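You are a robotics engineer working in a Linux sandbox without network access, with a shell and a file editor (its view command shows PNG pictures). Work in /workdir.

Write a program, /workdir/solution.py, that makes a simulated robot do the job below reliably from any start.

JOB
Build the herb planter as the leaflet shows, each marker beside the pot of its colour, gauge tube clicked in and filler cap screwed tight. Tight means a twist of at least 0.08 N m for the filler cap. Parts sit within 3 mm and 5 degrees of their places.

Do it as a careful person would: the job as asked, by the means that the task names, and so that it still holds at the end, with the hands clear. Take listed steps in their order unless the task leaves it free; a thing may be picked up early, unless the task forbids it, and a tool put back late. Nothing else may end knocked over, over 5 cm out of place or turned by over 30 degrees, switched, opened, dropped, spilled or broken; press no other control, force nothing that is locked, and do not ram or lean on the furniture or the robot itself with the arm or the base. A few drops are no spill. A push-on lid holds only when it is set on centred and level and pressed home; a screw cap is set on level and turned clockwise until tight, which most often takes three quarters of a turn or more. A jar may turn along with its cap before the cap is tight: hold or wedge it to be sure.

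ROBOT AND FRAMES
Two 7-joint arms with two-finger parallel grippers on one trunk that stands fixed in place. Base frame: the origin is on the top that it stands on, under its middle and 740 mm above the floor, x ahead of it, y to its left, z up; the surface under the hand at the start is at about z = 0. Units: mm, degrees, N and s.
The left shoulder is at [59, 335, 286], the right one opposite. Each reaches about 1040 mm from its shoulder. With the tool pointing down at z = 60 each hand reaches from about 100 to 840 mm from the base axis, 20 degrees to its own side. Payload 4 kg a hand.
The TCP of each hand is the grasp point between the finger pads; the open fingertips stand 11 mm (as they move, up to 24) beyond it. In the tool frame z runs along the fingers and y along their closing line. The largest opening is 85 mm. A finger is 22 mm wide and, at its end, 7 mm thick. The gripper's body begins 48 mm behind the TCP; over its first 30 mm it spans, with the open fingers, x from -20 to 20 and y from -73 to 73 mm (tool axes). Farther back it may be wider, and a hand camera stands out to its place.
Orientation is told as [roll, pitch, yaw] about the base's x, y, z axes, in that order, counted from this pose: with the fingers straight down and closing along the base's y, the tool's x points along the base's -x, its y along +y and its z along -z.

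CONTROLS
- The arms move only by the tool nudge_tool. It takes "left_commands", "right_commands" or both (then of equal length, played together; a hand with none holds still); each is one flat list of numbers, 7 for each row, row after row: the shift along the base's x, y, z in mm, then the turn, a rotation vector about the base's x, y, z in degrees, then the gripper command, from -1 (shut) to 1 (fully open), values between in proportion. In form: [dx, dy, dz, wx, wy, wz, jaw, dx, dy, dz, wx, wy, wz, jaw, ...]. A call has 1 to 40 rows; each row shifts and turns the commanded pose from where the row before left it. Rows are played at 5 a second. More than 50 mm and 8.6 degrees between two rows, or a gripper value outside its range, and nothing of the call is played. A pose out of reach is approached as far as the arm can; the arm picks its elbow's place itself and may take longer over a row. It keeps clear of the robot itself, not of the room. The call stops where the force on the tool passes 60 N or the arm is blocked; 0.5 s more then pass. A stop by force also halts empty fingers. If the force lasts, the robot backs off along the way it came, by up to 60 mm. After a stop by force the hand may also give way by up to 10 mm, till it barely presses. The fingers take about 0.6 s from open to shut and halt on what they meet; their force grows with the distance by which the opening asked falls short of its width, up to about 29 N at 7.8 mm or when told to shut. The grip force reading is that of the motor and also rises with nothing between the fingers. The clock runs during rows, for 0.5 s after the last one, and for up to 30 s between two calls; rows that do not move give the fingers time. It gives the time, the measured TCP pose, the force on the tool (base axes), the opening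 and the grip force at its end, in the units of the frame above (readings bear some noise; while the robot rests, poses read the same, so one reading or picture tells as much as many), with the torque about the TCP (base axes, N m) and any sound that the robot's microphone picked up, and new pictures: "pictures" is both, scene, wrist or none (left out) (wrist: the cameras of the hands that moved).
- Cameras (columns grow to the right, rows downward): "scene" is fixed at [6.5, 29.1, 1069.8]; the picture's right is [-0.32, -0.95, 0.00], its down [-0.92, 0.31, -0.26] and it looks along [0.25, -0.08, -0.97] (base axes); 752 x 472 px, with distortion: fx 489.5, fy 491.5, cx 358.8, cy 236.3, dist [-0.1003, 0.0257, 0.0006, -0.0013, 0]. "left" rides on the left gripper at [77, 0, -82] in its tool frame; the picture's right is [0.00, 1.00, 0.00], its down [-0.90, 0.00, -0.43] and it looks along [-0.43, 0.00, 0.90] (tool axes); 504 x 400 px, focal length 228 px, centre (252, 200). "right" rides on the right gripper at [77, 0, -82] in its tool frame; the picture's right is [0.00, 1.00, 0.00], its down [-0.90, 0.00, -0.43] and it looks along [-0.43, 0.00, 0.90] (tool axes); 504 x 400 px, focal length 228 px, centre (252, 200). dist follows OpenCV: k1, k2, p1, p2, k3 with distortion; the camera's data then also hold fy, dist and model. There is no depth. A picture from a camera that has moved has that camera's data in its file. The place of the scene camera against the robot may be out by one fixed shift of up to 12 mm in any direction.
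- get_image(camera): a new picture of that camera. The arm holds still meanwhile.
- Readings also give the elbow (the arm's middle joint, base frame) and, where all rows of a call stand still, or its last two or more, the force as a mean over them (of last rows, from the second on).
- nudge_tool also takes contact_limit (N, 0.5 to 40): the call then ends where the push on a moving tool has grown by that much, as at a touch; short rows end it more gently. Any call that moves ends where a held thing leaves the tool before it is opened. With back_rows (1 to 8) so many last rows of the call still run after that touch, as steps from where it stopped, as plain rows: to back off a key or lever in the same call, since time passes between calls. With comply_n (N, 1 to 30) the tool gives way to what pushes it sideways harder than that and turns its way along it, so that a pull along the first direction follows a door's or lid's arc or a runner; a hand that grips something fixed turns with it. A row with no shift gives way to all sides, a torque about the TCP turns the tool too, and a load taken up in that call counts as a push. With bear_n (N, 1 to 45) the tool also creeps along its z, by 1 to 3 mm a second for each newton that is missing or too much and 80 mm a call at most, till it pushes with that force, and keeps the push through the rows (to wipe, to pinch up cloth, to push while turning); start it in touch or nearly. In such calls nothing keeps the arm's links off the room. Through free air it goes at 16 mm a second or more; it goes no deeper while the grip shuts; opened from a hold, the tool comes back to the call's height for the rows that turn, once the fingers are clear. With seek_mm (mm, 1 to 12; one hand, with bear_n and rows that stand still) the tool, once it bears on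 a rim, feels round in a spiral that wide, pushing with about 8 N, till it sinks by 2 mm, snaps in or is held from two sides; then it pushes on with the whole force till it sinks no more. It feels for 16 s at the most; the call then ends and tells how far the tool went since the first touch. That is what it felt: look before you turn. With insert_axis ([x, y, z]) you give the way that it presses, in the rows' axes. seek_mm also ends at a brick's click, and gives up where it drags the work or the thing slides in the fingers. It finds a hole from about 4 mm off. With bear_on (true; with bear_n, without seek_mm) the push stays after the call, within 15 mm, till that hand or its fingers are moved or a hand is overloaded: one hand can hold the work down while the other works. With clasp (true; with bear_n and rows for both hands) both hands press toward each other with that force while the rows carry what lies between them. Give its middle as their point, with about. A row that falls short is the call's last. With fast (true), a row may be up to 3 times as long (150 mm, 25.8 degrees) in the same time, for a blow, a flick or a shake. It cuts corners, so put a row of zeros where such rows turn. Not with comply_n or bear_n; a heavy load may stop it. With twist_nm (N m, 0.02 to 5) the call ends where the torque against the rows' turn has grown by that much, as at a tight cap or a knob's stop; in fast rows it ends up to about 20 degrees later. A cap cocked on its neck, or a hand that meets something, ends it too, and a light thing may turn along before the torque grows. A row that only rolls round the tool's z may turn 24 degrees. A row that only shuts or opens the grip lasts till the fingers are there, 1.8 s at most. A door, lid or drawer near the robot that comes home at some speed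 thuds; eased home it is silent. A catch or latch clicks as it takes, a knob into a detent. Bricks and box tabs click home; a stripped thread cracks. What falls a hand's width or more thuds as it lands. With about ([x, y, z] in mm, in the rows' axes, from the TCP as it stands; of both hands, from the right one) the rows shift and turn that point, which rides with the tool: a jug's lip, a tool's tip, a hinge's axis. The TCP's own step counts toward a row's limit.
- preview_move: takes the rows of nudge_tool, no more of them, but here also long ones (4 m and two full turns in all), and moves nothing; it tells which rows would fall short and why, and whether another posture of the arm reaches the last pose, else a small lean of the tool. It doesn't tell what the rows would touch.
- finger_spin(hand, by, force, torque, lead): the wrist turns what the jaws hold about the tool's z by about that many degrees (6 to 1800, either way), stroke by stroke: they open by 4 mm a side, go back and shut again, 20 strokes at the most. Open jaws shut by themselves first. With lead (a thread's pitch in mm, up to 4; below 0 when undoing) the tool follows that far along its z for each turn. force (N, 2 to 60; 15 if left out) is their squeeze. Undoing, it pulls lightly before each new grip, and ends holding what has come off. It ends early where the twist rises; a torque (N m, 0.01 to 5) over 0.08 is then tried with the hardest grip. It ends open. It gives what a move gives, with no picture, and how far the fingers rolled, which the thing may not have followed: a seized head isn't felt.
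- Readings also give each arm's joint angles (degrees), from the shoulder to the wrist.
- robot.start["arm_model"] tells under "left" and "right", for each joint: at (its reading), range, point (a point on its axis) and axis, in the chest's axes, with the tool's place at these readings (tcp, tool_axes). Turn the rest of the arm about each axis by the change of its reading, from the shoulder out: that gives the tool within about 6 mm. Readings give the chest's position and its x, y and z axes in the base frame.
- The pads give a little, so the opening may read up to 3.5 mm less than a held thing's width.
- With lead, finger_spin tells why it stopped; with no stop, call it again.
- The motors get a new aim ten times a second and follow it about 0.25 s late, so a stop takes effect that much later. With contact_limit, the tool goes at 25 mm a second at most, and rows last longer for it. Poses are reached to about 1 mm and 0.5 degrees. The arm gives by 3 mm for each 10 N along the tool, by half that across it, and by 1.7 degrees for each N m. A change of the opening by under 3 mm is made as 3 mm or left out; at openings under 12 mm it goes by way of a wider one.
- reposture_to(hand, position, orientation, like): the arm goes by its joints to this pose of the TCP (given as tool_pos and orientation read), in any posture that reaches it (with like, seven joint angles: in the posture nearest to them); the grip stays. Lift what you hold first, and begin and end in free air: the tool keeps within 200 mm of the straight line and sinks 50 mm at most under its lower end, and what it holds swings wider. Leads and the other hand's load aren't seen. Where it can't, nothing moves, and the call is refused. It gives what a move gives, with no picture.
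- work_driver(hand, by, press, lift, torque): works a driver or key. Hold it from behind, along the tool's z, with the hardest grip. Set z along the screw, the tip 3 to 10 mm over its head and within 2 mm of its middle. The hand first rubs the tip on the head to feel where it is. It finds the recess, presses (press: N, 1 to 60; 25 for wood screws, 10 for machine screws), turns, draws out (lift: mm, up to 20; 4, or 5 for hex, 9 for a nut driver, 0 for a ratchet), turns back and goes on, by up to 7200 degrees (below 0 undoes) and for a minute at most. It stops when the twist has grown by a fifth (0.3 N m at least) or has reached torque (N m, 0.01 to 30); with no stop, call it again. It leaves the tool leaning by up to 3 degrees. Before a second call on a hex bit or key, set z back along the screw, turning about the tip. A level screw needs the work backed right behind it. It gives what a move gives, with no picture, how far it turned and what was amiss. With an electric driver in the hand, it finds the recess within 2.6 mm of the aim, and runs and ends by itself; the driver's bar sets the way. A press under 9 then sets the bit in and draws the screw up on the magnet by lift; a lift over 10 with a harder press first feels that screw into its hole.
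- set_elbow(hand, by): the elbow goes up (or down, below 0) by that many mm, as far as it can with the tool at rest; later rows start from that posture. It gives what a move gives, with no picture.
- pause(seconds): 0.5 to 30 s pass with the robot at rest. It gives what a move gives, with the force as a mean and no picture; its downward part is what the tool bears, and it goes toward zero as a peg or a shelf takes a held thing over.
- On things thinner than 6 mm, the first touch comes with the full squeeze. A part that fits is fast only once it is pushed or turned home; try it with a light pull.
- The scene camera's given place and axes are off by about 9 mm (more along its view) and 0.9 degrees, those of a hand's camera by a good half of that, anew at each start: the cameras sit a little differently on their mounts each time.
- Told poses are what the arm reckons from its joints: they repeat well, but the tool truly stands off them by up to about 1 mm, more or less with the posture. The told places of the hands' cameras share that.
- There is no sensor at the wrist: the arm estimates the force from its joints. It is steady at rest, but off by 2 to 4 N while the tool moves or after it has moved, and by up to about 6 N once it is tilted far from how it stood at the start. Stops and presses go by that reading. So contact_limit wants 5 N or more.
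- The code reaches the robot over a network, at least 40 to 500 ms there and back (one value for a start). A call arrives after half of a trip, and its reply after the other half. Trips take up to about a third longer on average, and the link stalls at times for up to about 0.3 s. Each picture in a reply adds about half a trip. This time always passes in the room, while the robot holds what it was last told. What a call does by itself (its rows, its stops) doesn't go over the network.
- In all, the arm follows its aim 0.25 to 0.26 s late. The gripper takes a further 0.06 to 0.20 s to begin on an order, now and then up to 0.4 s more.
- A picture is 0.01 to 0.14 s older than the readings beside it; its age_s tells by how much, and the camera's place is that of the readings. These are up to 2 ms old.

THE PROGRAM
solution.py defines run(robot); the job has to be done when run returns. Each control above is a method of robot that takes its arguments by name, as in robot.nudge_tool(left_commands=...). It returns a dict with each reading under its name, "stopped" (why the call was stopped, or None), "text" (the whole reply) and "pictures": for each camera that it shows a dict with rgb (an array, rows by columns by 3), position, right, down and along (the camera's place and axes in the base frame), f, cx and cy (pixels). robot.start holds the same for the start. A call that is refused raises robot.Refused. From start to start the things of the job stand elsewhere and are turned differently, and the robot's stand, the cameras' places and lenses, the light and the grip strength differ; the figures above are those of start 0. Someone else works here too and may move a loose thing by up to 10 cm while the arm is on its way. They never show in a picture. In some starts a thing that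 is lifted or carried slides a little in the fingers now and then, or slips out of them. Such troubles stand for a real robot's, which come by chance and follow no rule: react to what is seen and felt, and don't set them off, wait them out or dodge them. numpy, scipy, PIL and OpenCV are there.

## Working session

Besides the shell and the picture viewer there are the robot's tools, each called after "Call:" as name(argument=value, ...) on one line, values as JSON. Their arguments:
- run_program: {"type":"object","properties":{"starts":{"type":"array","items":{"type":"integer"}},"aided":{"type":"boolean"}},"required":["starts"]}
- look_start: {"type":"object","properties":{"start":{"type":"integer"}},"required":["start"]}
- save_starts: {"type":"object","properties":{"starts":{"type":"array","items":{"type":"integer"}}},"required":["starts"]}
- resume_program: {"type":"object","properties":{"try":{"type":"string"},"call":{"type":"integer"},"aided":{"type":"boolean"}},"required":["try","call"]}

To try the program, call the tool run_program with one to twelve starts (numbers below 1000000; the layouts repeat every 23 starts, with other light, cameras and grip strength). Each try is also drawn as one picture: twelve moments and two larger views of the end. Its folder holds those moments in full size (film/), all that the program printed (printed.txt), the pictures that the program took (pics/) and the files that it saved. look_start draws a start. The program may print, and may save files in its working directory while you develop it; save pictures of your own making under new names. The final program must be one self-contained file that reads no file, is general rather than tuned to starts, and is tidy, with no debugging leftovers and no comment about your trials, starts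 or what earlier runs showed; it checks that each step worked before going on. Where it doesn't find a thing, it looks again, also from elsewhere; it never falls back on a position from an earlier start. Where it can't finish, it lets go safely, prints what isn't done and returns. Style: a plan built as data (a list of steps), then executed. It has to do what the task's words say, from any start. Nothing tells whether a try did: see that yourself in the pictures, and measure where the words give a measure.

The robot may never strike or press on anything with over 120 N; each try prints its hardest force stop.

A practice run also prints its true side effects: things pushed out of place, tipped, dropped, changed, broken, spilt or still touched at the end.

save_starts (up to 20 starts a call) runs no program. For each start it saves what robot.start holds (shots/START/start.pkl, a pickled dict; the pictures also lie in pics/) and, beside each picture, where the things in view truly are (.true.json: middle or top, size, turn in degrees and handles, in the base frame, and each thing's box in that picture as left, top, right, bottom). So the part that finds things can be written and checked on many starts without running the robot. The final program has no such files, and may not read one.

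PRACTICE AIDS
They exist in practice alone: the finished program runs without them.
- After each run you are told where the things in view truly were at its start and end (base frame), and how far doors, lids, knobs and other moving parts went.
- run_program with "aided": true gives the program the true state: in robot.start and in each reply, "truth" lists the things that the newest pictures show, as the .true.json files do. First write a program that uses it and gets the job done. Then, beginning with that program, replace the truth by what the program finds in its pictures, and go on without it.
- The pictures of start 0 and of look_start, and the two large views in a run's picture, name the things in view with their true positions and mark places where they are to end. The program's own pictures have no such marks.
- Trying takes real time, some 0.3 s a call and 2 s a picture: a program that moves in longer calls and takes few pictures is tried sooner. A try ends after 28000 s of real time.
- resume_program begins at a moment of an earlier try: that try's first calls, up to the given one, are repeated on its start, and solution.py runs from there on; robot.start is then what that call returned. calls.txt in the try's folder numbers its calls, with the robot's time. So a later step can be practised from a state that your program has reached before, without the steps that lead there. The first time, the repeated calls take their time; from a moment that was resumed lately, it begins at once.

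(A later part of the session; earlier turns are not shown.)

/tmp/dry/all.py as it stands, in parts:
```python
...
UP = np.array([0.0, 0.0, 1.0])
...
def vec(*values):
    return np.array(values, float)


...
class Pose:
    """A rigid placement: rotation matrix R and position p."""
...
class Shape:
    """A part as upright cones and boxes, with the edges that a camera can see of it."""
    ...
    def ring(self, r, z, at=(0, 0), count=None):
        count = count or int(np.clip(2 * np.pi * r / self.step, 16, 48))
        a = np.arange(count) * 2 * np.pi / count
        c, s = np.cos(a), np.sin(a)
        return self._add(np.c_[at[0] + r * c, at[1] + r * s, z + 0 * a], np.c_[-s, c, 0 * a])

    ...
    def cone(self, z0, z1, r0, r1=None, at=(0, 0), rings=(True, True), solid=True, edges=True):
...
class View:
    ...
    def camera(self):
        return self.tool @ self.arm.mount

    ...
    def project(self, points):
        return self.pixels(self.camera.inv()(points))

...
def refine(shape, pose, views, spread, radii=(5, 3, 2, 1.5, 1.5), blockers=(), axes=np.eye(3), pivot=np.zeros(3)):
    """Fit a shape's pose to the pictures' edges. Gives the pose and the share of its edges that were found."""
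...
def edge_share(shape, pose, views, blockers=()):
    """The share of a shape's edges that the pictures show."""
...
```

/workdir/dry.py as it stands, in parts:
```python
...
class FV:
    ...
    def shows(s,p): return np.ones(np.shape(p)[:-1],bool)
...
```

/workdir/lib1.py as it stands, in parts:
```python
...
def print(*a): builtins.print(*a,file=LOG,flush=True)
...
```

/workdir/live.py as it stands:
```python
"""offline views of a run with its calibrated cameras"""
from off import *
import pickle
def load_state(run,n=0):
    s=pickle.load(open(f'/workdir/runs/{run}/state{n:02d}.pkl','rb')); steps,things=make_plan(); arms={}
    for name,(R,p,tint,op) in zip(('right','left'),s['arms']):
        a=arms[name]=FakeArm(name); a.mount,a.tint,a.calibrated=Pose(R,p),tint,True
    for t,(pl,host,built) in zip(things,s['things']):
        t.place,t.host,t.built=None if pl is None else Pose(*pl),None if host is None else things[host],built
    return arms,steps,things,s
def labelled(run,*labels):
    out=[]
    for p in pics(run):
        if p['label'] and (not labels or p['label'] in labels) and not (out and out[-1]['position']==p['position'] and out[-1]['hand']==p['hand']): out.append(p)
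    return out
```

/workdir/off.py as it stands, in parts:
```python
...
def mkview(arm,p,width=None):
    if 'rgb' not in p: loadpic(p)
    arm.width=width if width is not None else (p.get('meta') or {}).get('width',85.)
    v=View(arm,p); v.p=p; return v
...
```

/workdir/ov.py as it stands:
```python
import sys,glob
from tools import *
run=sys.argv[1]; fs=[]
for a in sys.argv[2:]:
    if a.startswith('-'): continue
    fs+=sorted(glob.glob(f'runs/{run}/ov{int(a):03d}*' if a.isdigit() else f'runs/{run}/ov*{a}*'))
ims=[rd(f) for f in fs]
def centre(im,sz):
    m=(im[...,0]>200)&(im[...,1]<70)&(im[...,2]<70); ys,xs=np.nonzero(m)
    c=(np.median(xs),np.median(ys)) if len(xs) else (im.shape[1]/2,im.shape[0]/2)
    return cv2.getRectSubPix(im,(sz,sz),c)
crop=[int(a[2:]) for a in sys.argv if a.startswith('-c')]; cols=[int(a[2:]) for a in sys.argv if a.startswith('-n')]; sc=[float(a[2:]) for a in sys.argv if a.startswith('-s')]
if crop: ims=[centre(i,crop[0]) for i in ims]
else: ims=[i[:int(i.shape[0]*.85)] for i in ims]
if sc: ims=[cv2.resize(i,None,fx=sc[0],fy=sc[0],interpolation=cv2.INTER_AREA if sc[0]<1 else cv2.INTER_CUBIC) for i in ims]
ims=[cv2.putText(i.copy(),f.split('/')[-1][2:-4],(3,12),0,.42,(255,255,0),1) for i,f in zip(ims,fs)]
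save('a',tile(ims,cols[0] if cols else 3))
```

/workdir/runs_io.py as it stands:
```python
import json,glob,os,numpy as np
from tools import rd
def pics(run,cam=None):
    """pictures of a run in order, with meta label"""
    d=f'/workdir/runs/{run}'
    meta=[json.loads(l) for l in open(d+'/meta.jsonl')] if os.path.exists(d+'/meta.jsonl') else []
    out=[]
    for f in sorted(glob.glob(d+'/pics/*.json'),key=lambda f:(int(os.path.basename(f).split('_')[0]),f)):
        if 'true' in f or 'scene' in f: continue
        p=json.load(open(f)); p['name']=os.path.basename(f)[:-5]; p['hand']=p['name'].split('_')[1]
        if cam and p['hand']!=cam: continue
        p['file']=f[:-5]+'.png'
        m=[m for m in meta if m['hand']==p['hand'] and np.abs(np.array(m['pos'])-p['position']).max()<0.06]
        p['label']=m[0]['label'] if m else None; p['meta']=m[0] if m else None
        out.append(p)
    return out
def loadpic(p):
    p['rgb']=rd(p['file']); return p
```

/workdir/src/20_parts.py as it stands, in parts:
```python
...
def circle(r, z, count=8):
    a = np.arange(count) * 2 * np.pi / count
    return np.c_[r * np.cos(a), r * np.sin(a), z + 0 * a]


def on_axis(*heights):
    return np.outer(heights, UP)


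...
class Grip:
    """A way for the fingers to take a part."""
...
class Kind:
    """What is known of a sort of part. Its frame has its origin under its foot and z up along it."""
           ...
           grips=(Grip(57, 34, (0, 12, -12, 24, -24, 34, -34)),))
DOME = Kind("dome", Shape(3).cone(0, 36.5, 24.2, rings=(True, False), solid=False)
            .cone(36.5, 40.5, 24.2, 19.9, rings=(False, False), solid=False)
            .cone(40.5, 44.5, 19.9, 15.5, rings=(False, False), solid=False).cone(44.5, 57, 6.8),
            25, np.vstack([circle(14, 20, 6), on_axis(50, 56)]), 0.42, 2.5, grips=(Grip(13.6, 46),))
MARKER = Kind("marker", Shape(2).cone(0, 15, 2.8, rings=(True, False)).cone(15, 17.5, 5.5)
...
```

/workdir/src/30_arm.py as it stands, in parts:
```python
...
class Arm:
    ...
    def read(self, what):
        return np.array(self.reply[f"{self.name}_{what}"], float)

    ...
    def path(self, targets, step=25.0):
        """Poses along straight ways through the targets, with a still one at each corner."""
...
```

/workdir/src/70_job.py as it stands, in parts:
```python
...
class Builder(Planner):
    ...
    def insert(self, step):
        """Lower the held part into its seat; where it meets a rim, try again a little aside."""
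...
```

```bash
cd /workdir && cat runs/006_start0/log.txt | cut -c1-200 | head -60;  python3 ov.py 018_start0 48 50 53 54 56 59 60 61 65 -c330 -n3 -s1.3
```

```text
go [400 380 260] 60 0
left [400.1, 380.4, 259.8] [-0.2, 0.0, 60.0] F [0.4, 0.1, -0.7] w 85.2 0.0 [-31.9, 9.6, -26.8, 106.4, 4.6, 65.0, 123.5] t 2.5
go [330 330 330] 270 0
left [330.6, 329.5, 330.0] [0.2, -0.1, -89.8] F [1.6, -1.0, 1.2] w 85.2 0.0 [-22.7, -5.0, -20.1, 106.6, -1.8, 77.8, -87.1] t 9.2
go [330 300 330] 270 -64.5
left [329.7, 300.4, 329.7] [0.6, -64.4, -90.3] F [-1.0, -0.1, -1.6] w 85.2 0.0 [-45.7, 19.6, -3.2, 114.6, -41.6, 97.2, -32.7] t 11.9
go [204  21 200] -90 0
right [203.6, 20.9, 199.4] [0.0, 0.0, -89.8] F [1.7, -0.8, -0.9] w 30.0 0.1 [40.9, 20.6, -35.1, 107.2, 14.1, 56.5, 8.2] t 15.6
go [204  21  93] -90 0
right [203.7, 20.6, 92.8] [0.0, 0.0, -90.2] F [2.1, -1.4, -0.9] w 30.0 0.1 [47.0, 31.2, -28.3, 115.9, 23.3, 38.4, -0.6] t 17.2
go [204  21  68] -90 0
right [204.8, 21.5, 68.4] [0.0, 0.0, -90.2] F [0.9, -1.3, -1.9] w 30.0 0.0 [48.8, 34.1, -25.9, 117.0, 25.7, 34.4, -2.6] t 18.8
right [204.9, 21.6, 68.8] [0.0, 0.1, -90.2] F [1.8, -2.0, -1.0] w 13.6 29.1 [48.8, 34.1, -25.9, 117.0, 25.7, 34.4, -2.6] t 20.9
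go [204.9  21.6 230. ] -90 0
right [204.5, 20.9, 229.4] [0.0, 0.0, -89.7] F [-0.5, -1.6, -2.7] w 13.6 28.7 [39.6, 18.2, -36.1, 104.0, 12.1, 61.7, 10.2] t 23.5
go [ 330. -120.  230.] -90 0
right [330.3, -120.2, 230.2] [0.2, -0.1, -90.1] F [1.4, -0.9, -1.1] w 13.6 28.9 [12.4, 12.0, -30.1, 110.2, 7.2, 59.6, 44.3] t 25.5
go [330.  -62.1 229.3] 270 -64.5
left [329.2, -61.8, 229.5] [0.3, -64.7, -90.6] F [-0.5, 2.7, -1.7] w 85.2 0.1 [2.1, 30.4, -26.6, 133.6, -103.8, 46.2, -15.9] t 28.6
go [330 100 260] 270 -64.5
left [330.3, 99.8, 259.9] [-0.4, -64.5, -89.5] F [-1.7, 1.1, -1.0] w 85.2 0.1 [-23.2, 21.4, -15.9, 135.1, -68.5, 65.3, -27.6] t 31.5
go [330 330 330] 270 -64.5
left [330.1, 329.9, 330.3] [-0.4, -64.5, -89.6] F [-1.7, 0.5, -1.3] w 85.2 0.1 [-48.4, 22.0, -3.0, 110.6, -39.2, 100.1, -32.4] t 33.9
go [204  21 230] -90 0
right [203.6, 21.3, 230.0] [-0.4, 0.1, -90.1] F [0.3, -1.2, -0.6] w 13.6 28.9 [39.4, 18.2, -36.1, 103.8, 11.6, 61.8, 10.2] t 35.9
go [204  21  93] -90 0
right [204.2, 19.7, 93.1] [0.1, -0.1, -90.1] F [1.2, -0.4, -1.0] w 13.6 28.4 [47.0, 31.2, -28.3, 115.9, 23.5, 38.5, -0.7] t 37.7
go [204.   21.   68.5] -90 0
right [204.0, 21.4, 68.8] [0.1, -0.1, -89.6] F [0.6, -0.8, -1.1] w 13.6 28.6 [48.9, 34.1, -26.1, 117.0, 26.0, 34.6, -2.5] t 39.3
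right [204.1, 21.4, 68.8] [0.1, -0.1, -89.6] F [1.0, -0.6, -1.5] w 30.0 0.1 [48.9, 34.1, -26.0, 117.0, 26.0, 34.6, -2.5] t 40.7
go [204  21 200] -90 0
right [203.9, 21.0, 199.7] [0.2, 0.0, -90.1] F [0.9, -2.2, -0.6] w 30.0 0.0 [41.0, 20.5, -34.9, 107.2, 14.1, 56.6, 7.7] t 42.6
go [449 -41 200] -2 0
right [449.8, -41.3, 199.4] [-0.2, 0.1, -2.2] F [0.2, -1.1, -0.9] w 24.0 0.0 [6.0, 39.9, -53.1, 86.4, 33.0, 70.5, 113.8] t 46.1
go [449 -41  89] -2 0
right [447.7, -40.4, 89.4] [-0.2, 0.1, -1.8] F [0.7, -0.8, -1.9] w 24.0 0.0 [9.2, 47.7, -46.7, 94.9, 40.7, 56.0, 107.7] t 47.8
go [449 -41  64] -2 0
right [449.5, -41.7, 63.7] [0.3, -0.1, -2.3] F [0.0, 1.2, -1.0] w 24.0 0.1 [9.6, 49.7, -44.8, 96.4, 42.7, 52.2, 105.9] t 49.4
right [449.6, -41.6, 63.9] [0.3, -0.1, -2.3] F [0.0, 1.3, -0.7] w 4.8 25.8 [9.6, 49.7, -44.9, 96.4, 42.7, 52.2, 105.9] t 51.5
go [449.6 -41.6 230. ] -2 0
right [448.9, -41.5, 229.8] [-0.2, 0.1, -1.8] F [1.2, -0.8, -1.7] w 4.8 26.4 [5.9, 37.9, -53.8, 83.4, 31.0, 74.6, 116.0] t 54.0
go [ 330. -120.  230.] -90 0
right [331.1, -120.0, 229.8] [0.3, 0.0, -90.0] F [0.5, 0.2, -0.9] w 4.8 26.7 [6.2, 13.1, -37.8, 110.1, 9.6, 59.6, 41.8] t 57.4
go [330.  -62.1 229.3] 270 -64.5
left [329.6, -60.9, 229.1] [0.3, -64.4, -90.4] F [-2.0, 1.7, -1.3] w 85.2 0.0 [1.7, 30.3, -27.3, 133.7, -104.0, 45.4, -15.9] t 60.6
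go [330 100 260] 270 -64.5
left [330.8, 99.4, 260.1] [0.4, -64.4, -90.3] F [-1.2, 1.4, -2.0] w 85.2 0.0 [-23.7, 21.5, -16.8, 135.1, -68.6, 64.8, -27.5] t 63.6
go [ 330. -120.  230.] -180 0
right [329.4, -119.5, 229.8] [0.0, -0.3, -179.9] F [1.2, 0.1, -1.5] w 4.8 26.3 [18.9, 11.4, -22.1, 110.2, 4.7, 59.6, -42.9] t 67.1
go [330.  -62.1 229.3] 270 -64.5
left [328.8, -62.3, 229.6] [0.1, -64.5, -90.0] F [-2.6, 1.5, -0.3] w 85.2 0.0 [1.4, 30.4, -28.1, 133.7, -104.7, 45.0, -15.6] t 69.1
go [330 100 260] 270 -64.5
left [330.7, 100.2, 260.1] [0.1, -64.5, -89.8] F [-2.6, 1.6, -2.6] w 85.2 0.0 [-24.6, 21.6, -17.4, 135.3, -68.6, 64.6, -27.5] t 72.0
go [330 330 330] 270 -64.5
left [330.0, 330.2, 330.3] [0.1, -64.5, -90.4] F [-0.1, 1.0, -1.0] w 85.2 0.1 [-49.5, 22.2, -4.6, 110.4, -38.9, 99.8, -32.6] t 74.5
go [449 -41 230] -2 0
right [449.5, -40.1, 229.9] [-0.2, 0.4, -2.2] F [0.3, 0.3, -1.2] w 4.8 25.8 [4.0, 40.4, -59.2, 82.9, 34.7, 76.7, 112.6] t 80.3
go [449 -41  89] -2 0
right [448.6, -40.9, 88.7] [0.0, -0.2, -1.7] F [0.6, -1.0, -1.7] w 4.8 26.2 [7.0, 49.5, -50.9, 95.2, 44.6, 57.6, 104.8] t 82.1
go [449.  -41.   64.5] -2 0
```

View /workdir/v/a.png

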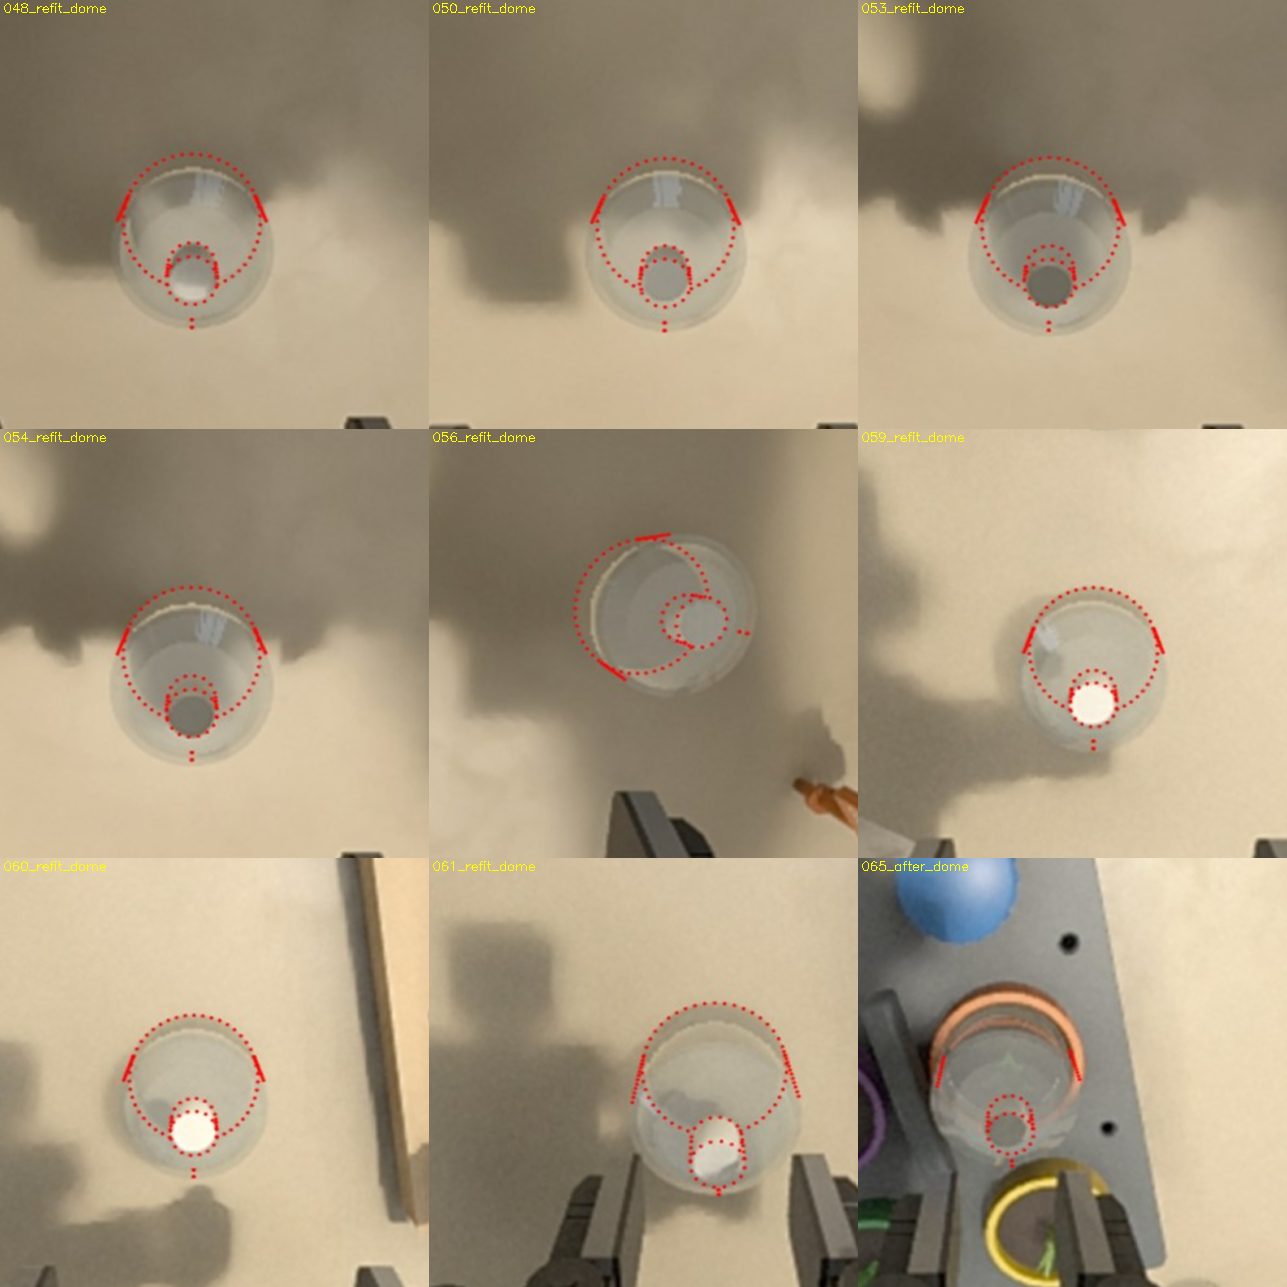

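```bash
cd /workdir && cat > /tmp/d1.py <<'E'
import sys; sys.path.insert(0,'/workdir')
from live import *
run='018_start0'
arms,steps,things,s=load_state(run,12)
domes=[vec(221,182,0),vec(380,299,0),vec(554,161,0),vec(204,21,0)]
views=[]
for p in labelled(run,'vantage'):
    v=mkview(arms[p['hand']],p)
    for d in domes:
        uv=v.project(d[None]+UP*25)[0]
        if np.linalg.norm(v.camera.p-d)<230 and v.shows(d[None]+UP*25)[0] and 100<uv[0]<400 and p['meta']['t']>1100: views.append((v,d)); break
print(len(views))
def mk(solid,shoulder,inner=None,top=False):
    s=Shape(3).cone(0,36.5,24.2,rings=(True,shoulder),solid=solid).cone(36.5,40.5,24.2,19.9,rings=(False,False),solid=False,edges=not shoulder).cone(40.5,44.5,19.9,15.5,rings=(False,top),solid=False,edges=not shoulder).cone(44.5,57,6.8)
    if inner: s.ring(inner,0.3 if not solid else 0)
    return s
rng=np.random.default_rng(0)
for name,shape in dict(old=DOME.shape,sh=mk(False,True),solid=mk(True,False),solidsh=mk(True,True),solidshtop=mk(True,True,top=True),inner=mk(False,True,21)).items():
    T,F,E=[],[],[]
    for v,d in views:
        pose,_=refine(shape,Pose(p=d),[v],(3,3,1.5,0,0,0)); T.append(edge_share(shape,pose,[v])); E.append(pose.p-d)
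        for a in (0,90,180,270):
          for r in (15,30,70):
            q=d+r*vec(np.cos(np.radians(a)),np.sin(np.radians(a)),0)
            if v.shows(q[None]+UP*25)[0]:
                pose,_=refine(shape,Pose(p=q),[v],(3,3,1.5,0,0,0)); F.append(edge_share(shape,pose,[v]))
    print(name,'true',np.array(T),'\n   false 50/90/99/max',np.percentile(F,[50,90,99,100]),'err',np.mean(E,0),np.std(E,0))
E
timeout 300 python3 /tmp/d1.py; grep -h "judge" runs/017_start*/log.txt | grep -v check | awk '{print $2}' | sort | uniq -c | head -40 | tr '\n' ' '
```

```text
13
old true [0.36 0.39 0.27 0.37 0.52 0.32 0.31 0.33 0.46 0.51 0.48 0.49 0.52] 
   false 50/90/99/max [0.08 0.16 0.25 0.25] err [-0.25  0.05 -0.14] [0.53 0.56 0.37]
sh true [0.5  0.51 0.41 0.49 0.59 0.45 0.45 0.46 0.57 0.56 0.54 0.56 0.57] 
   false 50/90/99/max [0.07 0.16 0.2  0.22] err [-0.08 -0.05  0.74] [0.32 0.54 0.23]
solid true [0.45 0.46 0.31 0.42 0.59 0.35 0.34 0.38 0.48 0.59 0.56 0.58 0.59] 
   false 50/90/99/max [0.08 0.16 0.22 0.24] err [-0.45  0.   -0.02] [0.53 0.55 0.35]
solidsh true [0.57 0.57 0.47 0.54 0.66 0.51 0.51 0.52 0.61 0.63 0.61 0.63 0.64] 
   false 50/90/99/max [0.08 0.14 0.18 0.21] err [-0.08 -0.05  0.73] [0.33 0.53 0.25]
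solidshtop true [0.51 0.5  0.42 0.49 0.58 0.44 0.44 0.45 0.53 0.55 0.53 0.54 0.56] 
   false 50/90/99/max [0.07 0.15 0.18 0.2 ] err [-0.06 -0.05  0.77] [0.3  0.53 0.22]
inner true [0.48 0.48 0.4  0.47 0.56 0.46 0.45 0.47 0.54 0.53 0.5  0.52 0.53] 
   false 50/90/99/max [0.07 0.15 0.21 0.22] err [-0.13 -0.04  0.68] [0.31 0.51 0.22]
      4 0.00       2 0.02       1 0.09       1 0.12       1 0.16       1 0.22       1 0.23       1 0.24       2 0.25       1 0.26       1 0.27       1 0.30       1 0.39       1 0.42       1 0.43       1 0.44       1 0.47       2 0.50       2 0.51       2 0.53       1 0.56       2 0.57       3 0.58       4 0.60       2 0.61       1 0.68       1 0.70       3 0.71       2 0.72       1 0.73       2 0.75       1 0.76       1 0.77       2 0.78       1 0.81       1 0.82       1 0.83       3 0.84       1 0.86 
```

```bash
cd /workdir && cut -c1-200 runs/010_start0/log.txt | head -40; grep -h "check support" runs/017_start*/log.txt | cut -c1-120 | head -40
```

```text
bear t 250.7 pos [ 265.6 -266.6   94.6] ori [   0.1   -0.1 -179.8] F [-0.1 -0.3  7.2] T [-0.05  0.11  0.19] w 40.4 gf 29.3 | 
roll [ 27.7  13.4  13.1 144.8  -8.1  22.5 -52.3] t 253.2 pos [ 265.7 -266.6   94.2] ori [  0.1  -0.1 135.2] F [-1.2 -0.9  6.3] T [0.23 0.03 0.13] w 40.4 gf 28.7 | 
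roll [ 29.9  13.5  15.8 145.  -10.1  22.3 -95.1] t 255.6 pos [ 265.7 -266.4   93.8] ori [ 0.1 -0.2 90. ] F [-0.4 -0.7  5.2] T [0.4  0.06 0.29] w 40.4 gf 28.9 | 
roll [  29.6   13.4   15.5  145.2  -10.1   21.9 -140.1] t 258.0 pos [ 265.7 -266.4   93.5] ori [ 0.1 -0.2 45. ] F [ 0.6 -1.5  6.5] T [ 0.09 -0.08  0.26] w 40.4 gf 28.7 | 
open t 259.8 pos [ 265.7 -266.3   93.4] ori [ 0.1 -0.2 44.9] F [ 0.2 -0.7 -0.5] T [ 0.12 -0.08  0.26] w 54.5 gf 0.1 | 
back [-37.3  52.7 -91.2 143.5  65.   61.6  35.2] t 264.4 pos [ 265.  -266.3   91.6] ori [  0.1  -0.2 -44.6] F [-0.5  0.2 -1.2] T [ 0.14 -0.23  0.09] w 54.5 gf 0.0 | 
shut t 266.1 pos [ 265.3 -266.4   91.8] ori [  0.    0.  -44.8] F [-1.6 -0.1 -0.9] T [ 0.18 -0.39  0.09] w 40.4 gf 28.7 | 
bear t 267.5 pos [ 265.4 -266.4   91.8] ori [  0.    0.  -44.8] F [-2.4 -1.2  5.7] T [ 0.19 -0.37  0.12] w 40.4 gf 28.9 | 
roll [-37.8  46.2 -85.4 143.3  63.   53.9  10.5] t 269.5 pos [ 265.4 -266.3   91.5] ori [  0.   -0.1 -74.8] F [-0.5 -2.3  6.5] T [0.21 0.   0.06] w 40.4 gf 29.0 | 
roll [-37.   39.4 -78.7 143.3  59.9  46.1 -13.3] t 271.5 pos [ 265.5 -266.3   91.3] ori [   0.     0.  -104.7] F [ 0.9 -3.3  6.2] T [0.25 0.22 0.2 ] w 40.4 gf 28.5 | 
roll [-34.5  32.8 -70.6 143.3  55.   38.6 -35.7] t 273.4 pos [ 265.6 -266.3   90.6] ori [   0.    -0.1 -134.9] F [-0.8 -1.2  6.8] T [ 0.31 -0.05  0.35] w 40.4 gf 28.6 | 
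roll [-30.2  27.  -61.4 143.4  48.2  32.4 -56.8] t 275.5 pos [ 265.7 -266.3   90.4] ori [   0.    -0.1 -165. ] F [-1.4 -1.7  7.2] T [ 0.23 -0.24  0.07] w 40.4 gf 28.6 | 
roll [-24.2  22.7 -51.7 143.6  40.4  27.8 -77.1] t 277.6 pos [ 265.7 -266.3   90.1] ori [  0.    0.  165.2] F [-1.3 -1.9  6.8] T [0.21 0.   0.02] w 40.4 gf 28.6 | 
roll [-17.   19.5 -41.6 143.9  32.1  24.7 -97.7] t 280.0 pos [ 265.6 -266.4   90. ] ori [  0.    0.  134.9] F [-0.7 -0.8  4.4] T [0.24 0.21 0.27] w 40.4 gf 29.0 | 
roll [  -9.3   17.4  -31.6  144.1   24.    22.7 -118.5] t 282.0 pos [ 265.6 -266.4   89.7] ori [  0.    0.  104.9] F [-1.9 -2.3  6.8] T [ 0.49 -0.22  0.32] w 40.4 gf 29.0 | 
roll [  -1.2   16.   -21.7  144.4   16.1   21.4 -139.7] t 283.9 pos [ 265.7 -266.4   89.5] ori [ 0.  0. 75.] F [-2.1 -1.6  6.7] T [ 0.4  -0.1   0.16] w 40.4 gf 28.9 | 
roll [   6.9   15.   -11.8  144.8    8.7   20.6 -161.3] t 286.3 pos [ 265.7 -266.1   89.4] ori [-0.1 -0.1 45.2] F [ 0.7 -1.2  5.9] T [0.25 0.01 0.1 ] w 40.4 gf 28.8 | 
open t 288.1 pos [ 265.7 -266.1   89.3] ori [ 0.  -0.1 45.2] F [ 0.1  0.2 -0.8] T [ 0.3  -0.07  0.08] w 54.5 gf 0.0 | 
back [-36.8  54.7 -91.2 143.6  66.3  62.9  33.8] t 292.7 pos [ 265.3 -266.5   87. ] ori [ -0.1   0.1 -44.8] F [ 2.  -0.4 -1.1] T [ 0.2   0.08 -0.08] w 54.5 gf 0.0 | 
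shut t 294.4 pos [ 265.4 -266.5   87.6] ori [  0.    0.  -44.9] F [ 1.4 -0.7 -0.6] T [ 0.15 -0.08 -0.05] w 40.4 gf 29.3 | 
bear t 295.8 pos [ 265.4 -266.5   87.5] ori [  0.    0.  -44.9] F [ 0.6 -1.9  6.3] T [ 0.19 -0.07 -0.06] w 40.4 gf 28.3 | 
roll [-37.   52.9 -90.  143.6  65.9  60.9  28.8] t 297.0 pos [ 265.5 -266.2   87.7] ori [  0.   0. -51.] F [ 0.  -0.9 -0.9] T [ 0.18 -0.21  0.  ] w 40.4 gf 28.4 | stopped in row 2 (right hand): the to
more [-37.1  52.2 -89.4 143.6  65.7  60.1  26.1] t 299.0 pos [ 265.4 -266.1   87.6] ori [  0.    0.  -54.1] F [-0.3 -1.2 -1.6] T [ 0.19 -0.19  0.08] w 40.4 gf 29.0 | 
more [-37.1  51.6 -88.9 143.6  65.6  59.4  23.7] t 301.1 pos [ 265.4 -266.1   87.6] ori [  0.   0. -57.] F [ 0.4 -1.7 -1.4] T [ 0.25 -0.17  0.11] w 40.4 gf 28.7 | 
more [-37.1  51.5 -88.8 143.6  65.6  59.2  20.8] t 303.1 pos [ 265.5 -266.3   87.5] ori [  0.   0. -60.] F [ 0. -1. -2.] T [ 0.21 -0.18  0.13] w 40.4 gf 28.7 | 
more [-37.2  50.9 -88.2 143.6  65.4  58.5  18.3] t 305.1 pos [ 265.5 -266.2   87.5] ori [  0.    0.  -62.9] F [ 1.5 -1.5 -2.1] T [ 0.36 -0.18  0.1 ] w 40.4 gf 28.7 | 
open t 306.5 pos [ 265.5 -266.2   87.4] ori [  0.    0.  -62.9] F [ 1.6 -1.3 -2.2] T [ 0.34 -0.15  0.03] w 54.5 gf 0.1 | 
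      truth planter tank [306.0, -180.0, 30.0] [-8.2  1.2 30. ] -90.0 0 [230.0, 176.0, 60.0]
    check support 0.55 judge 0.53 [-0.3  0.1 -0.1  0.   1.  -0. ] felt [ 1.3  2.1  2.9  0.  -0.5  0.1]
    check support 0.68 judge 0.64 [-0.6 -0.2 -0.4  0.1  0.2 -0. ] felt [-0.   0.5  0.4  0.   0.1 -0.2]
    check support 0.61 judge 0.59 [-0.4 -0.2 -0.2  0.1  0.1  0. ] felt [-0.4  0.4 -0.3 -0.  -0.1  0.2]
    check support 0.66 judge 0.62 [ 0.2  0.  -0.7  0.1  0.3 -0. ] felt [-0.1  1.   0.4  0.1  0.  -0.1]
    check support 0.71 judge 0.69 [-0.4  0.2 -0.4 -0.  -0.1 -0. ] felt [ 0.5  0.   1.1  0.2 -0.1  0. ]
    check support 0.77 judge 0.79 [-0.1  0.1 -0.4  0.3 -0.   0. ] felt [-0.1  0.5 -0.4  0.  -0.1  0.1]
    check support 0.67 judge 0.37 [-0.   0.1 -0.6  0.1 -0.2  0. ] felt [ 0.3 -0.1  0.4  0.  -0.1  0.1]
    check support 0.67 judge 0.64 [-0.1 -0.3 -0.8  0.2 -0.2 -0. ] felt [ 0.2 -0.5 -0.5 -0.2  0.  -0.1]
    check support 0.67 judge 0.63 [ 0.2  0.2 -0.8  0.1 -0.5 -0. ] felt [-0.3  0.7 -1.1  0.3  0.2 -0.2]
    check support 0.73 judge 0.71 [-0.1 -0.5 -0.5 -0.1 -0.1  0. ] felt [ 0.4 -0.8  0.7 -0.1 -0.   0.1]
    check support 0.79 judge 0.80 [-0.7  0.3 -0.1  0.1 -0.1  0. ] felt [-0.5  0.2  0.4  0.2 -0.   0. ]
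    check support 0.57 judge 0.54 [ 0.  -0.4 -0.4 -0.1  0.2 -0. ] felt [-0.2  0.5  0.7  0.3 -0.1 -0. ]
    check support 0.55 judge 0.51 [ 0.4  0.4 -0.1 -0.   0.   0. ] felt [-0.4 -0.2  1.1 -0.1  0.2  0.1]
    check support 0.68 judge 0.64 [-0.2 -0.2 -0.6  0.4  0.2 -0. ] felt [ 0.4 -0.  -0.1  0.  -0.1  0.1]
    check support 0.71 judge 0.69 [-0.3 -1.1  0.5 -0.1 -0.1  0. ] felt [-0.   0.5  2.1  0.1 -0.1 -0.1]
    check support 0.76 judge 0.77 [ 0.2 -1.2  0.4  0.2  0.  -0.2] felt [ 0.5 -0.   0.  -0.1 -0.  -0. ]
    check support 0.64 judge 0.60 [-0.4  0.1 -1.  -0.1  0.1 -0. ] felt [ 0.1 -0.4 -1.1 -0.1  0.2 -0. ]
    check support 0.63 judge 0.59 [ 0.   0.2 -0.5  0.2 -0.1  0. ] felt [-0.3  0.3 -0.4  0.1  0.  -0. ]
    check support 0.73 judge 0.70 [-0.4  0.1 -0.1  0.2  0.   0. ] felt [ 0.7  0.5  1.3  0.1 -0.1 -0. ]
    check support 0.77 judge 0.78 [-0.  -0.6 -0.3  0.3 -0.1  0.1] felt [-0.3  0.2 -0.5  0.   0.1 -0.1]
    check support 0.55 judge 0.53 [-0.2  0.  -0.7 -0.2 -0.1 -0. ] felt [ 0.3  0.4 -0.6 -0.  -0.1  0.2]
    check support 0.63 judge 0.61 [-0.6 -0.5 -0.6 -0.1  0.2 -0. ] felt [ 1.2 -0.2  2.3  0.1 -0.5  0.2]
    check support 0.60 judge 0.58 [-0.   0.4 -0.3  0.1 -0.3 -0. ] felt [ 0.5 -0.3  0.6 -0.1 -0.   0. ]
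    check support 0.58 judge 0.56 [-1.2 -0.6  0.2  0.4 -0.1 -0. ] felt [ 0.4  0.6 -0.8  0.2 -0.1  0. ]
    check support 0.61 judge 0.60 [-1.1 -0.9  0.5 -0.1 -0.2 -0. ] felt [ 0.3  0.2  2.8  0.1  0.1 -0.2]
    check support 0.75 judge 0.76 [ 1.3 -0.4 -0.2  0.2  0.1 -0. ] felt [-0.7  0.4 -0.3  0.1  0.1  0. ]
    check support 0.36 judge 0.27 [ 0.2 -0.8 -0.3  0.   0.4 -0. ] felt [ 0.   0.3  0.6 -0.1  0.3  0.1]
    check support 0.57 judge 0.55 [-0.1 -0.3 -0.5 -0.1  0.  -0. ] felt [-0.2  0.4  0.6 -0.  -0.  -0. ]
    check support 0.59 judge 0.57 [-0.1 -0.1 -0.4 -0.   0.2  0. ] felt [ 0.6  0.7  1.   0.1 -0.1  0.1]
    check support 0.71 judge 0.69 [-0.3 -0.8  0.3 -0.  -0.3 -0. ] felt [-0.3  0.2  1.6  0.1 -0.1  0. ]
    check support 0.69 judge 0.70 [ 0.4 -0.2  0.2  0.2  0.1  0.1] felt [-0.3 -0.3  0.4  0.1  0.  -0.1]
```

```bash
cd /workdir && cut -c1-210 runs/011_start0/log.txt | head -70; cat resurvey.py
```

```text
bear t 306.5 pos [ 265.6 -266.4   87.4] ori [  0.    0.  -62.9] F [ 0.6 -2.6  8. ] T [ 0.34 -0.09  0.1 ] w 40.4 gf 29.2 | 
roll t 308.4 pos [ 265.6 -266.2   87.5] ori [  0.    0.  -72.9] F [ 0.6 -1.9  5.9] T [ 0.32 -0.09  0.24] w 40.4 gf 28.2 | 
      truth planter tank [306.0, -180.0, 30.0] [-8.2  1.2 30. ] -90.0 0 [230.0, 176.0, 60.0]
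      truth planter deck [306.0, -189.0, 69.0] [ 0.8  1.2 69. ] -90.0 0 [230.0, 176.0, 32.0]
roll t 310.4 pos [ 265.5 -266.1   87.4] ori [  0.    0.1 -82.7] F [ 0.6 -1.8  6.3] T [0.2  0.09 0.16] w 40.4 gf 29.0 | 
      truth planter tank [307.0, -180.0, 30.0] [-8.2  2.2 30. ] -90.0 0 [230.0, 176.0, 60.0]
      truth planter deck [307.0, -189.0, 69.0] [ 0.8  2.2 69. ] -91.0 0 [230.0, 176.0, 32.0]
roll t 312.5 pos [ 265.5 -266.4   87.4] ori [  0.    0.  -92.7] F [-0.1 -1.5  6.2] T [ 0.3  -0.12  0.24] w 40.4 gf 28.6 | 
      truth planter tank [307.0, -181.0, 30.0] [-7.2  2.2 30. ] -91.0 0 [230.0, 176.0, 60.0]
      truth planter deck [307.0, -189.0, 69.0] [ 0.8  2.2 69. ] -91.0 0 [230.0, 176.0, 32.0]
roll t 314.4 pos [ 265.5 -266.3   87.5] ori [   0.     0.1 -103.1] F [-0.4 -2.1  3.3] T [ 0.23 -0.25  0.28] w 40.4 gf 28.7 | 
      truth planter tank [307.0, -181.0, 30.0] [-7.2  2.2 30. ] -91.0 0 [230.0, 176.0, 60.0]
      truth planter deck [307.0, -189.0, 69.0] [ 0.8  2.2 69. ] -91.0 0 [230.0, 176.0, 32.0]
roll t 316.3 pos [ 265.5 -266.2   87.5] ori [   0.     0.  -113.1] F [ 0.2 -1.3  5.6] T [ 0.28 -0.31  0.18] w 40.4 gf 28.8 | 
      truth planter tank [307.0, -181.0, 30.0] [-7.2  2.2 30. ] -91.0 0 [230.0, 176.0, 60.0]
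      truth planter deck [307.0, -189.0, 69.0] [ 0.8  2.2 69. ] -91.0 0 [230.0, 176.0, 32.0]
roll t 318.2 pos [ 265.6 -266.    87.5] ori [   0.     0.1 -122.8] F [ 0.6 -1.2  7.6] T [0.21 0.06 0.24] w 40.4 gf 28.5 | 
      truth planter tank [307.0, -181.0, 30.0] [-7.2  2.2 30. ] -91.0 0 [230.0, 176.0, 60.0]
      truth planter deck [307.0, -189.0, 69.0] [ 0.8  2.2 69. ] -91.0 0 [230.0, 176.0, 32.0]
roll t 320.3 pos [ 265.6 -266.3   87.5] ori [   0.     0.1 -133.1] F [0.  0.6 6.9] T [0.07 0.09 0.1 ] w 40.4 gf 28.5 | 
      truth planter tank [307.0, -181.0, 30.0] [-7.2  2.2 30. ] -91.0 0 [230.0, 176.0, 60.0]
      truth planter deck [307.0, -189.0, 69.0] [ 0.8  2.2 69. ] -91.0 0 [230.0, 176.0, 32.0]
roll t 322.2 pos [ 265.6 -266.1   87.5] ori [   0.     0.  -142.9] F [ 1.6 -1.7  5.1] T [ 0.36 -0.04  0.05] w 40.4 gf 28.7 | 
      truth planter tank [307.0, -181.0, 30.0] [-7.2  2.2 30. ] -91.0 0 [230.0, 176.0, 60.0]
      truth planter deck [307.0, -189.0, 69.0] [ 0.8  2.2 69. ] -91.0 0 [230.0, 176.0, 32.0]
roll t 324.2 pos [ 265.6 -266.1   87.5] ori [   0.     0.1 -153. ] F [0.5 0.4 4. ] T [0.39 0.04 0.12] w 40.4 gf 28.9 | 
      truth planter tank [307.0, -181.0, 30.0] [-7.2  2.2 30. ] -91.0 0 [230.0, 176.0, 60.0]
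      truth planter deck [307.0, -189.0, 69.0] [ 0.8  2.2 69. ] -91.0 0 [230.0, 176.0, 32.0]
roll t 326.4 pos [ 265.7 -266.3   87.4] ori [   0.     0.1 -162.7] F [-1.  -1.4  6.9] T [ 0.37 -0.27  0.29] w 40.4 gf 29.0 | 
      truth planter tank [307.0, -181.0, 30.0] [-7.2  2.2 30. ] -91.0 0 [230.0, 176.0, 60.0]
      truth planter deck [307.0, -189.0, 69.0] [ 0.8  2.2 69. ] -91.0 0 [230.0, 176.0, 32.0]
roll t 328.3 pos [ 265.7 -266.2   87.5] ori [   0.     0.  -172.7] F [ 0.3 -0.3  8.4] T [ 0.1  -0.04  0.23] w 40.4 gf 29.1 | 
      truth planter tank [307.0, -181.0, 30.0] [-7.2  2.2 30. ] -91.0 0 [230.0, 176.0, 60.0]
      truth planter deck [307.0, -189.0, 69.0] [ 0.8  2.2 69. ] -91.0 0 [230.0, 176.0, 32.0]
roll t 330.3 pos [ 265.8 -266.2   87.5] ori [ -0.1   0.1 178. ] F [2.1 1.1 4.6] T [0.02 0.22 0.72] w 40.4 gf 28.7 | 
      truth planter tank [307.0, -181.0, 30.0] [-7.2  2.2 30. ] -91.0 0 [230.0, 176.0, 60.0]
      truth planter deck [307.0, -189.0, 69.0] [ 0.8  2.2 69. ] -91.0 0 [230.0, 176.0, 32.0]
roll t 332.2 pos [ 266.  -266.3   87.4] ori [  0.    0.1 167.4] F [-1.  -1.6  8.3] T [ 0.23 -0.23  0.41] w 40.8 gf 29.3 | 
      truth planter tank [307.0, -181.0, 30.0] [-7.2  2.2 30. ] -91.0 0 [230.0, 176.0, 60.0]
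      truth planter deck [307.0, -189.0, 69.0] [ 0.8  2.2 69. ] -91.0 0 [230.0, 176.0, 32.0]
roll t 334.2 pos [ 266.1 -266.5   87.5] ori [  0.    0.  157.6] F [ 0.4 -1.5  4.5] T [0.33 0.05 0.43] w 40.4 gf 28.8 | 
      truth planter tank [307.0, -181.0, 30.0] [-7.2  2.2 30. ] -91.0 0 [230.0, 176.0, 60.0]
      truth planter deck [307.0, -189.0, 69.0] [ 0.8  2.2 69. ] -91.0 0 [230.0, 176.0, 32.0]
roll t 336.1 pos [ 265.9 -266.6   87.4] ori [  0.    0.1 147.4] F [ 1.  -0.6  5.9] T [ 0.25 -0.12  0.46] w 40.8 gf 28.8 | 
      truth planter tank [307.0, -181.0, 30.0] [-7.2  2.2 30. ] -91.0 0 [230.0, 176.0, 60.0]
      truth planter deck [307.0, -189.0, 69.0] [ 0.8  2.2 69. ] -91.0 0 [230.0, 176.0, 32.0]
roll t 338.1 pos [ 266.  -266.9   87.5] ori [  0.    0.1 137.3] F [-0.6 -1.8  3.5] T [0.23 0.02 0.13] w 40.4 gf 28.9 | 
      truth planter tank [307.0, -181.0, 30.0] [-7.2  2.2 30. ] -91.0 0 [230.0, 176.0, 60.0]
      truth planter deck [307.0, -189.0, 69.0] [ 0.8  2.2 69. ] -91.0 0 [230.0, 176.0, 32.0]
roll t 340.1 pos [ 265.7 -266.9   87.4] ori [  0.    0.1 127.9] F [-0.9 -0.2  7.3] T [ 0.09 -0.05  0.63] w 40.8 gf 29.2 | 
      truth planter tank [307.0, -181.0, 30.0] [-7.2  2.2 30. ] -91.0 0 [230.0, 176.0, 60.0]
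      truth planter deck [307.0, -189.0, 69.0] [ 0.8  2.2 69. ] -91.0 0 [230.0, 176.0, 32.0]
open t 342.0 pos [ 265.7 -267.1   87.4] ori [  0.    0.1 128. ] F [ 0.1  0.5 -2. ] T [ 0.05 -0.09  0.14] w 53.6 gf 0.2 | 
      truth planter tank [307.0, -181.0, 30.0] [-7.2  2.2 30. ] -91.0 0 [230.0, 176.0, 60.0]
"""python3 resurvey.py RUN: survey offline on the recorded pictures; writes runs/RUN/state00.pkl if missing"""
import resource
from runs_io import *
text=open('/workdir/dry.py').read()
exec(text.split("class FV:")[0])
def resurvey(run_):
    global LOG
    LOG=open('/tmp/dry/%s_survey.txt'%run_,'w')
    queue={h:[p for p in pics(run_,h) if p['label'] in ('park','visit')] for h in ('left','right')}
    queue={h:[p for i,p in enumerate(q) if i==0 or p['position']!=q[i-1]['position']] for h,q in queue.items()}
    queue={h:[p for i,p in enumerate(q) if i==0 or p['label']!='park'] for h,q in queue.items()}
    def look(self,arm):
        return View(arm,loadpic(dict(queue[arm.name].pop(0))))
    Bench.look=look
    _visit=Bench.visit
    Bench.visit=lambda self,arm,*a,**k: _visit(self,arm,*a,**k) if queue[arm.name] else []
    steps,things=make_plan(); b=Builder(Counted(Fake()),things); t0=time.process_time()
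    b.survey(); Bench.visit=_visit
    print(run_,'cpu %.0f'%(time.process_time()-t0),'MB',resource.getrusage(0).ru_maxrss//1024,'missing',[str(t) for t in things if t.place is None])
    f='/workdir/runs/%s/state00.pkl'%run_
    if not os.path.exists(f): pickle.dump(state_of(b),open(f,'wb'))
    return b
if __name__=='__main__':
    for r in sys.argv[1:]: resurvey(r)
```

```bash
cd /workdir && cp -r src old/src_ctx5 && python3 - <<'E'
def sub(f, a, b, n=1):
    s=open(f).read(); assert s.count(a)>=1, (f,a); open(f,'w').write(s.replace(a,b) if n==0 else s.replace(a,b,n))
f='src/20_parts.py'
sub(f,'''DOME = Kind("dome", Shape(3).cone(0, 36.5, 24.2, rings=(True, False), solid=False)
            .cone(36.5, 40.5, 24.2, 19.9, rings=(False, False), solid=False)
            .cone(40.5, 44.5, 19.9, 15.5, rings=(False, False), solid=False).cone(44.5, 57, 6.8),
            25, np.vstack([circle(14, 20, 6), on_axis(50, 56)]), 0.42, 2.5, grips=(Grip(13.6, 46),))''',
'''DOME = Kind("dome", Shape(3).cone(0, 38, 24.2).cone(38, 44.5, 24.2, 15.5, rings=(False, False), edges=False).cone(44.5, 57, 6.8),
            25, np.vstack([circle(14, 20, 6), on_axis(50, 56)]), 0.3, 2.5, grips=(Grip(13.6, 46),))''')
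E
timeout 200 python3 /tmp/d1.py | head -3; for r in 015_start3 015_start8 017_start5; do timeout 280 python3 resurvey.py $r; grep "gather dome" /tmp/dry/${r}_survey.txt; done; ls runs/017_start5/pics | wc -l
```

```text
13
old true [0.56 0.55 0.46 0.52 0.67 0.51 0.51 0.52 0.61 0.62 0.6  0.62 0.63] 
   false 50/90/99/max [0.07 0.15 0.18 0.2 ] err [ 0.08 -0.08 -0.08] [0.43 0.63 0.25]
015_start3 cpu 64 MB 406 missing []
   gather dome 0.65 [275.6 226.8   1.4] -0 0 | 0.63 [129.7 239.7   1.4] -0 0 | 0.60 [599.2 272.8   1.6] 0 0 | 0.59 [208.4 379.2  -0.8] -0 0
015_start8 cpu 66 MB 418 missing []
   gather dome 0.62 [343.3 204.3  -0.1] -0 0 | 0.59 [152.  186.7  -0. ] -0 0 | 0.57 [392.8 284.9  -0.4] -0 0 | 0.54 [ 56.  235.3  -1.1] 0 0
017_start5 cpu 64 MB 400 missing []
   gather dome 0.67 [279.9 318.9  -0.3] 0 0 | 0.64 [457.  369.2  -1.3] -0 0 | 0.61 [ 70.6 139.3   0.8] -0 0 | 0.57 [363.2 265.9   0.5] 0 0
176
```

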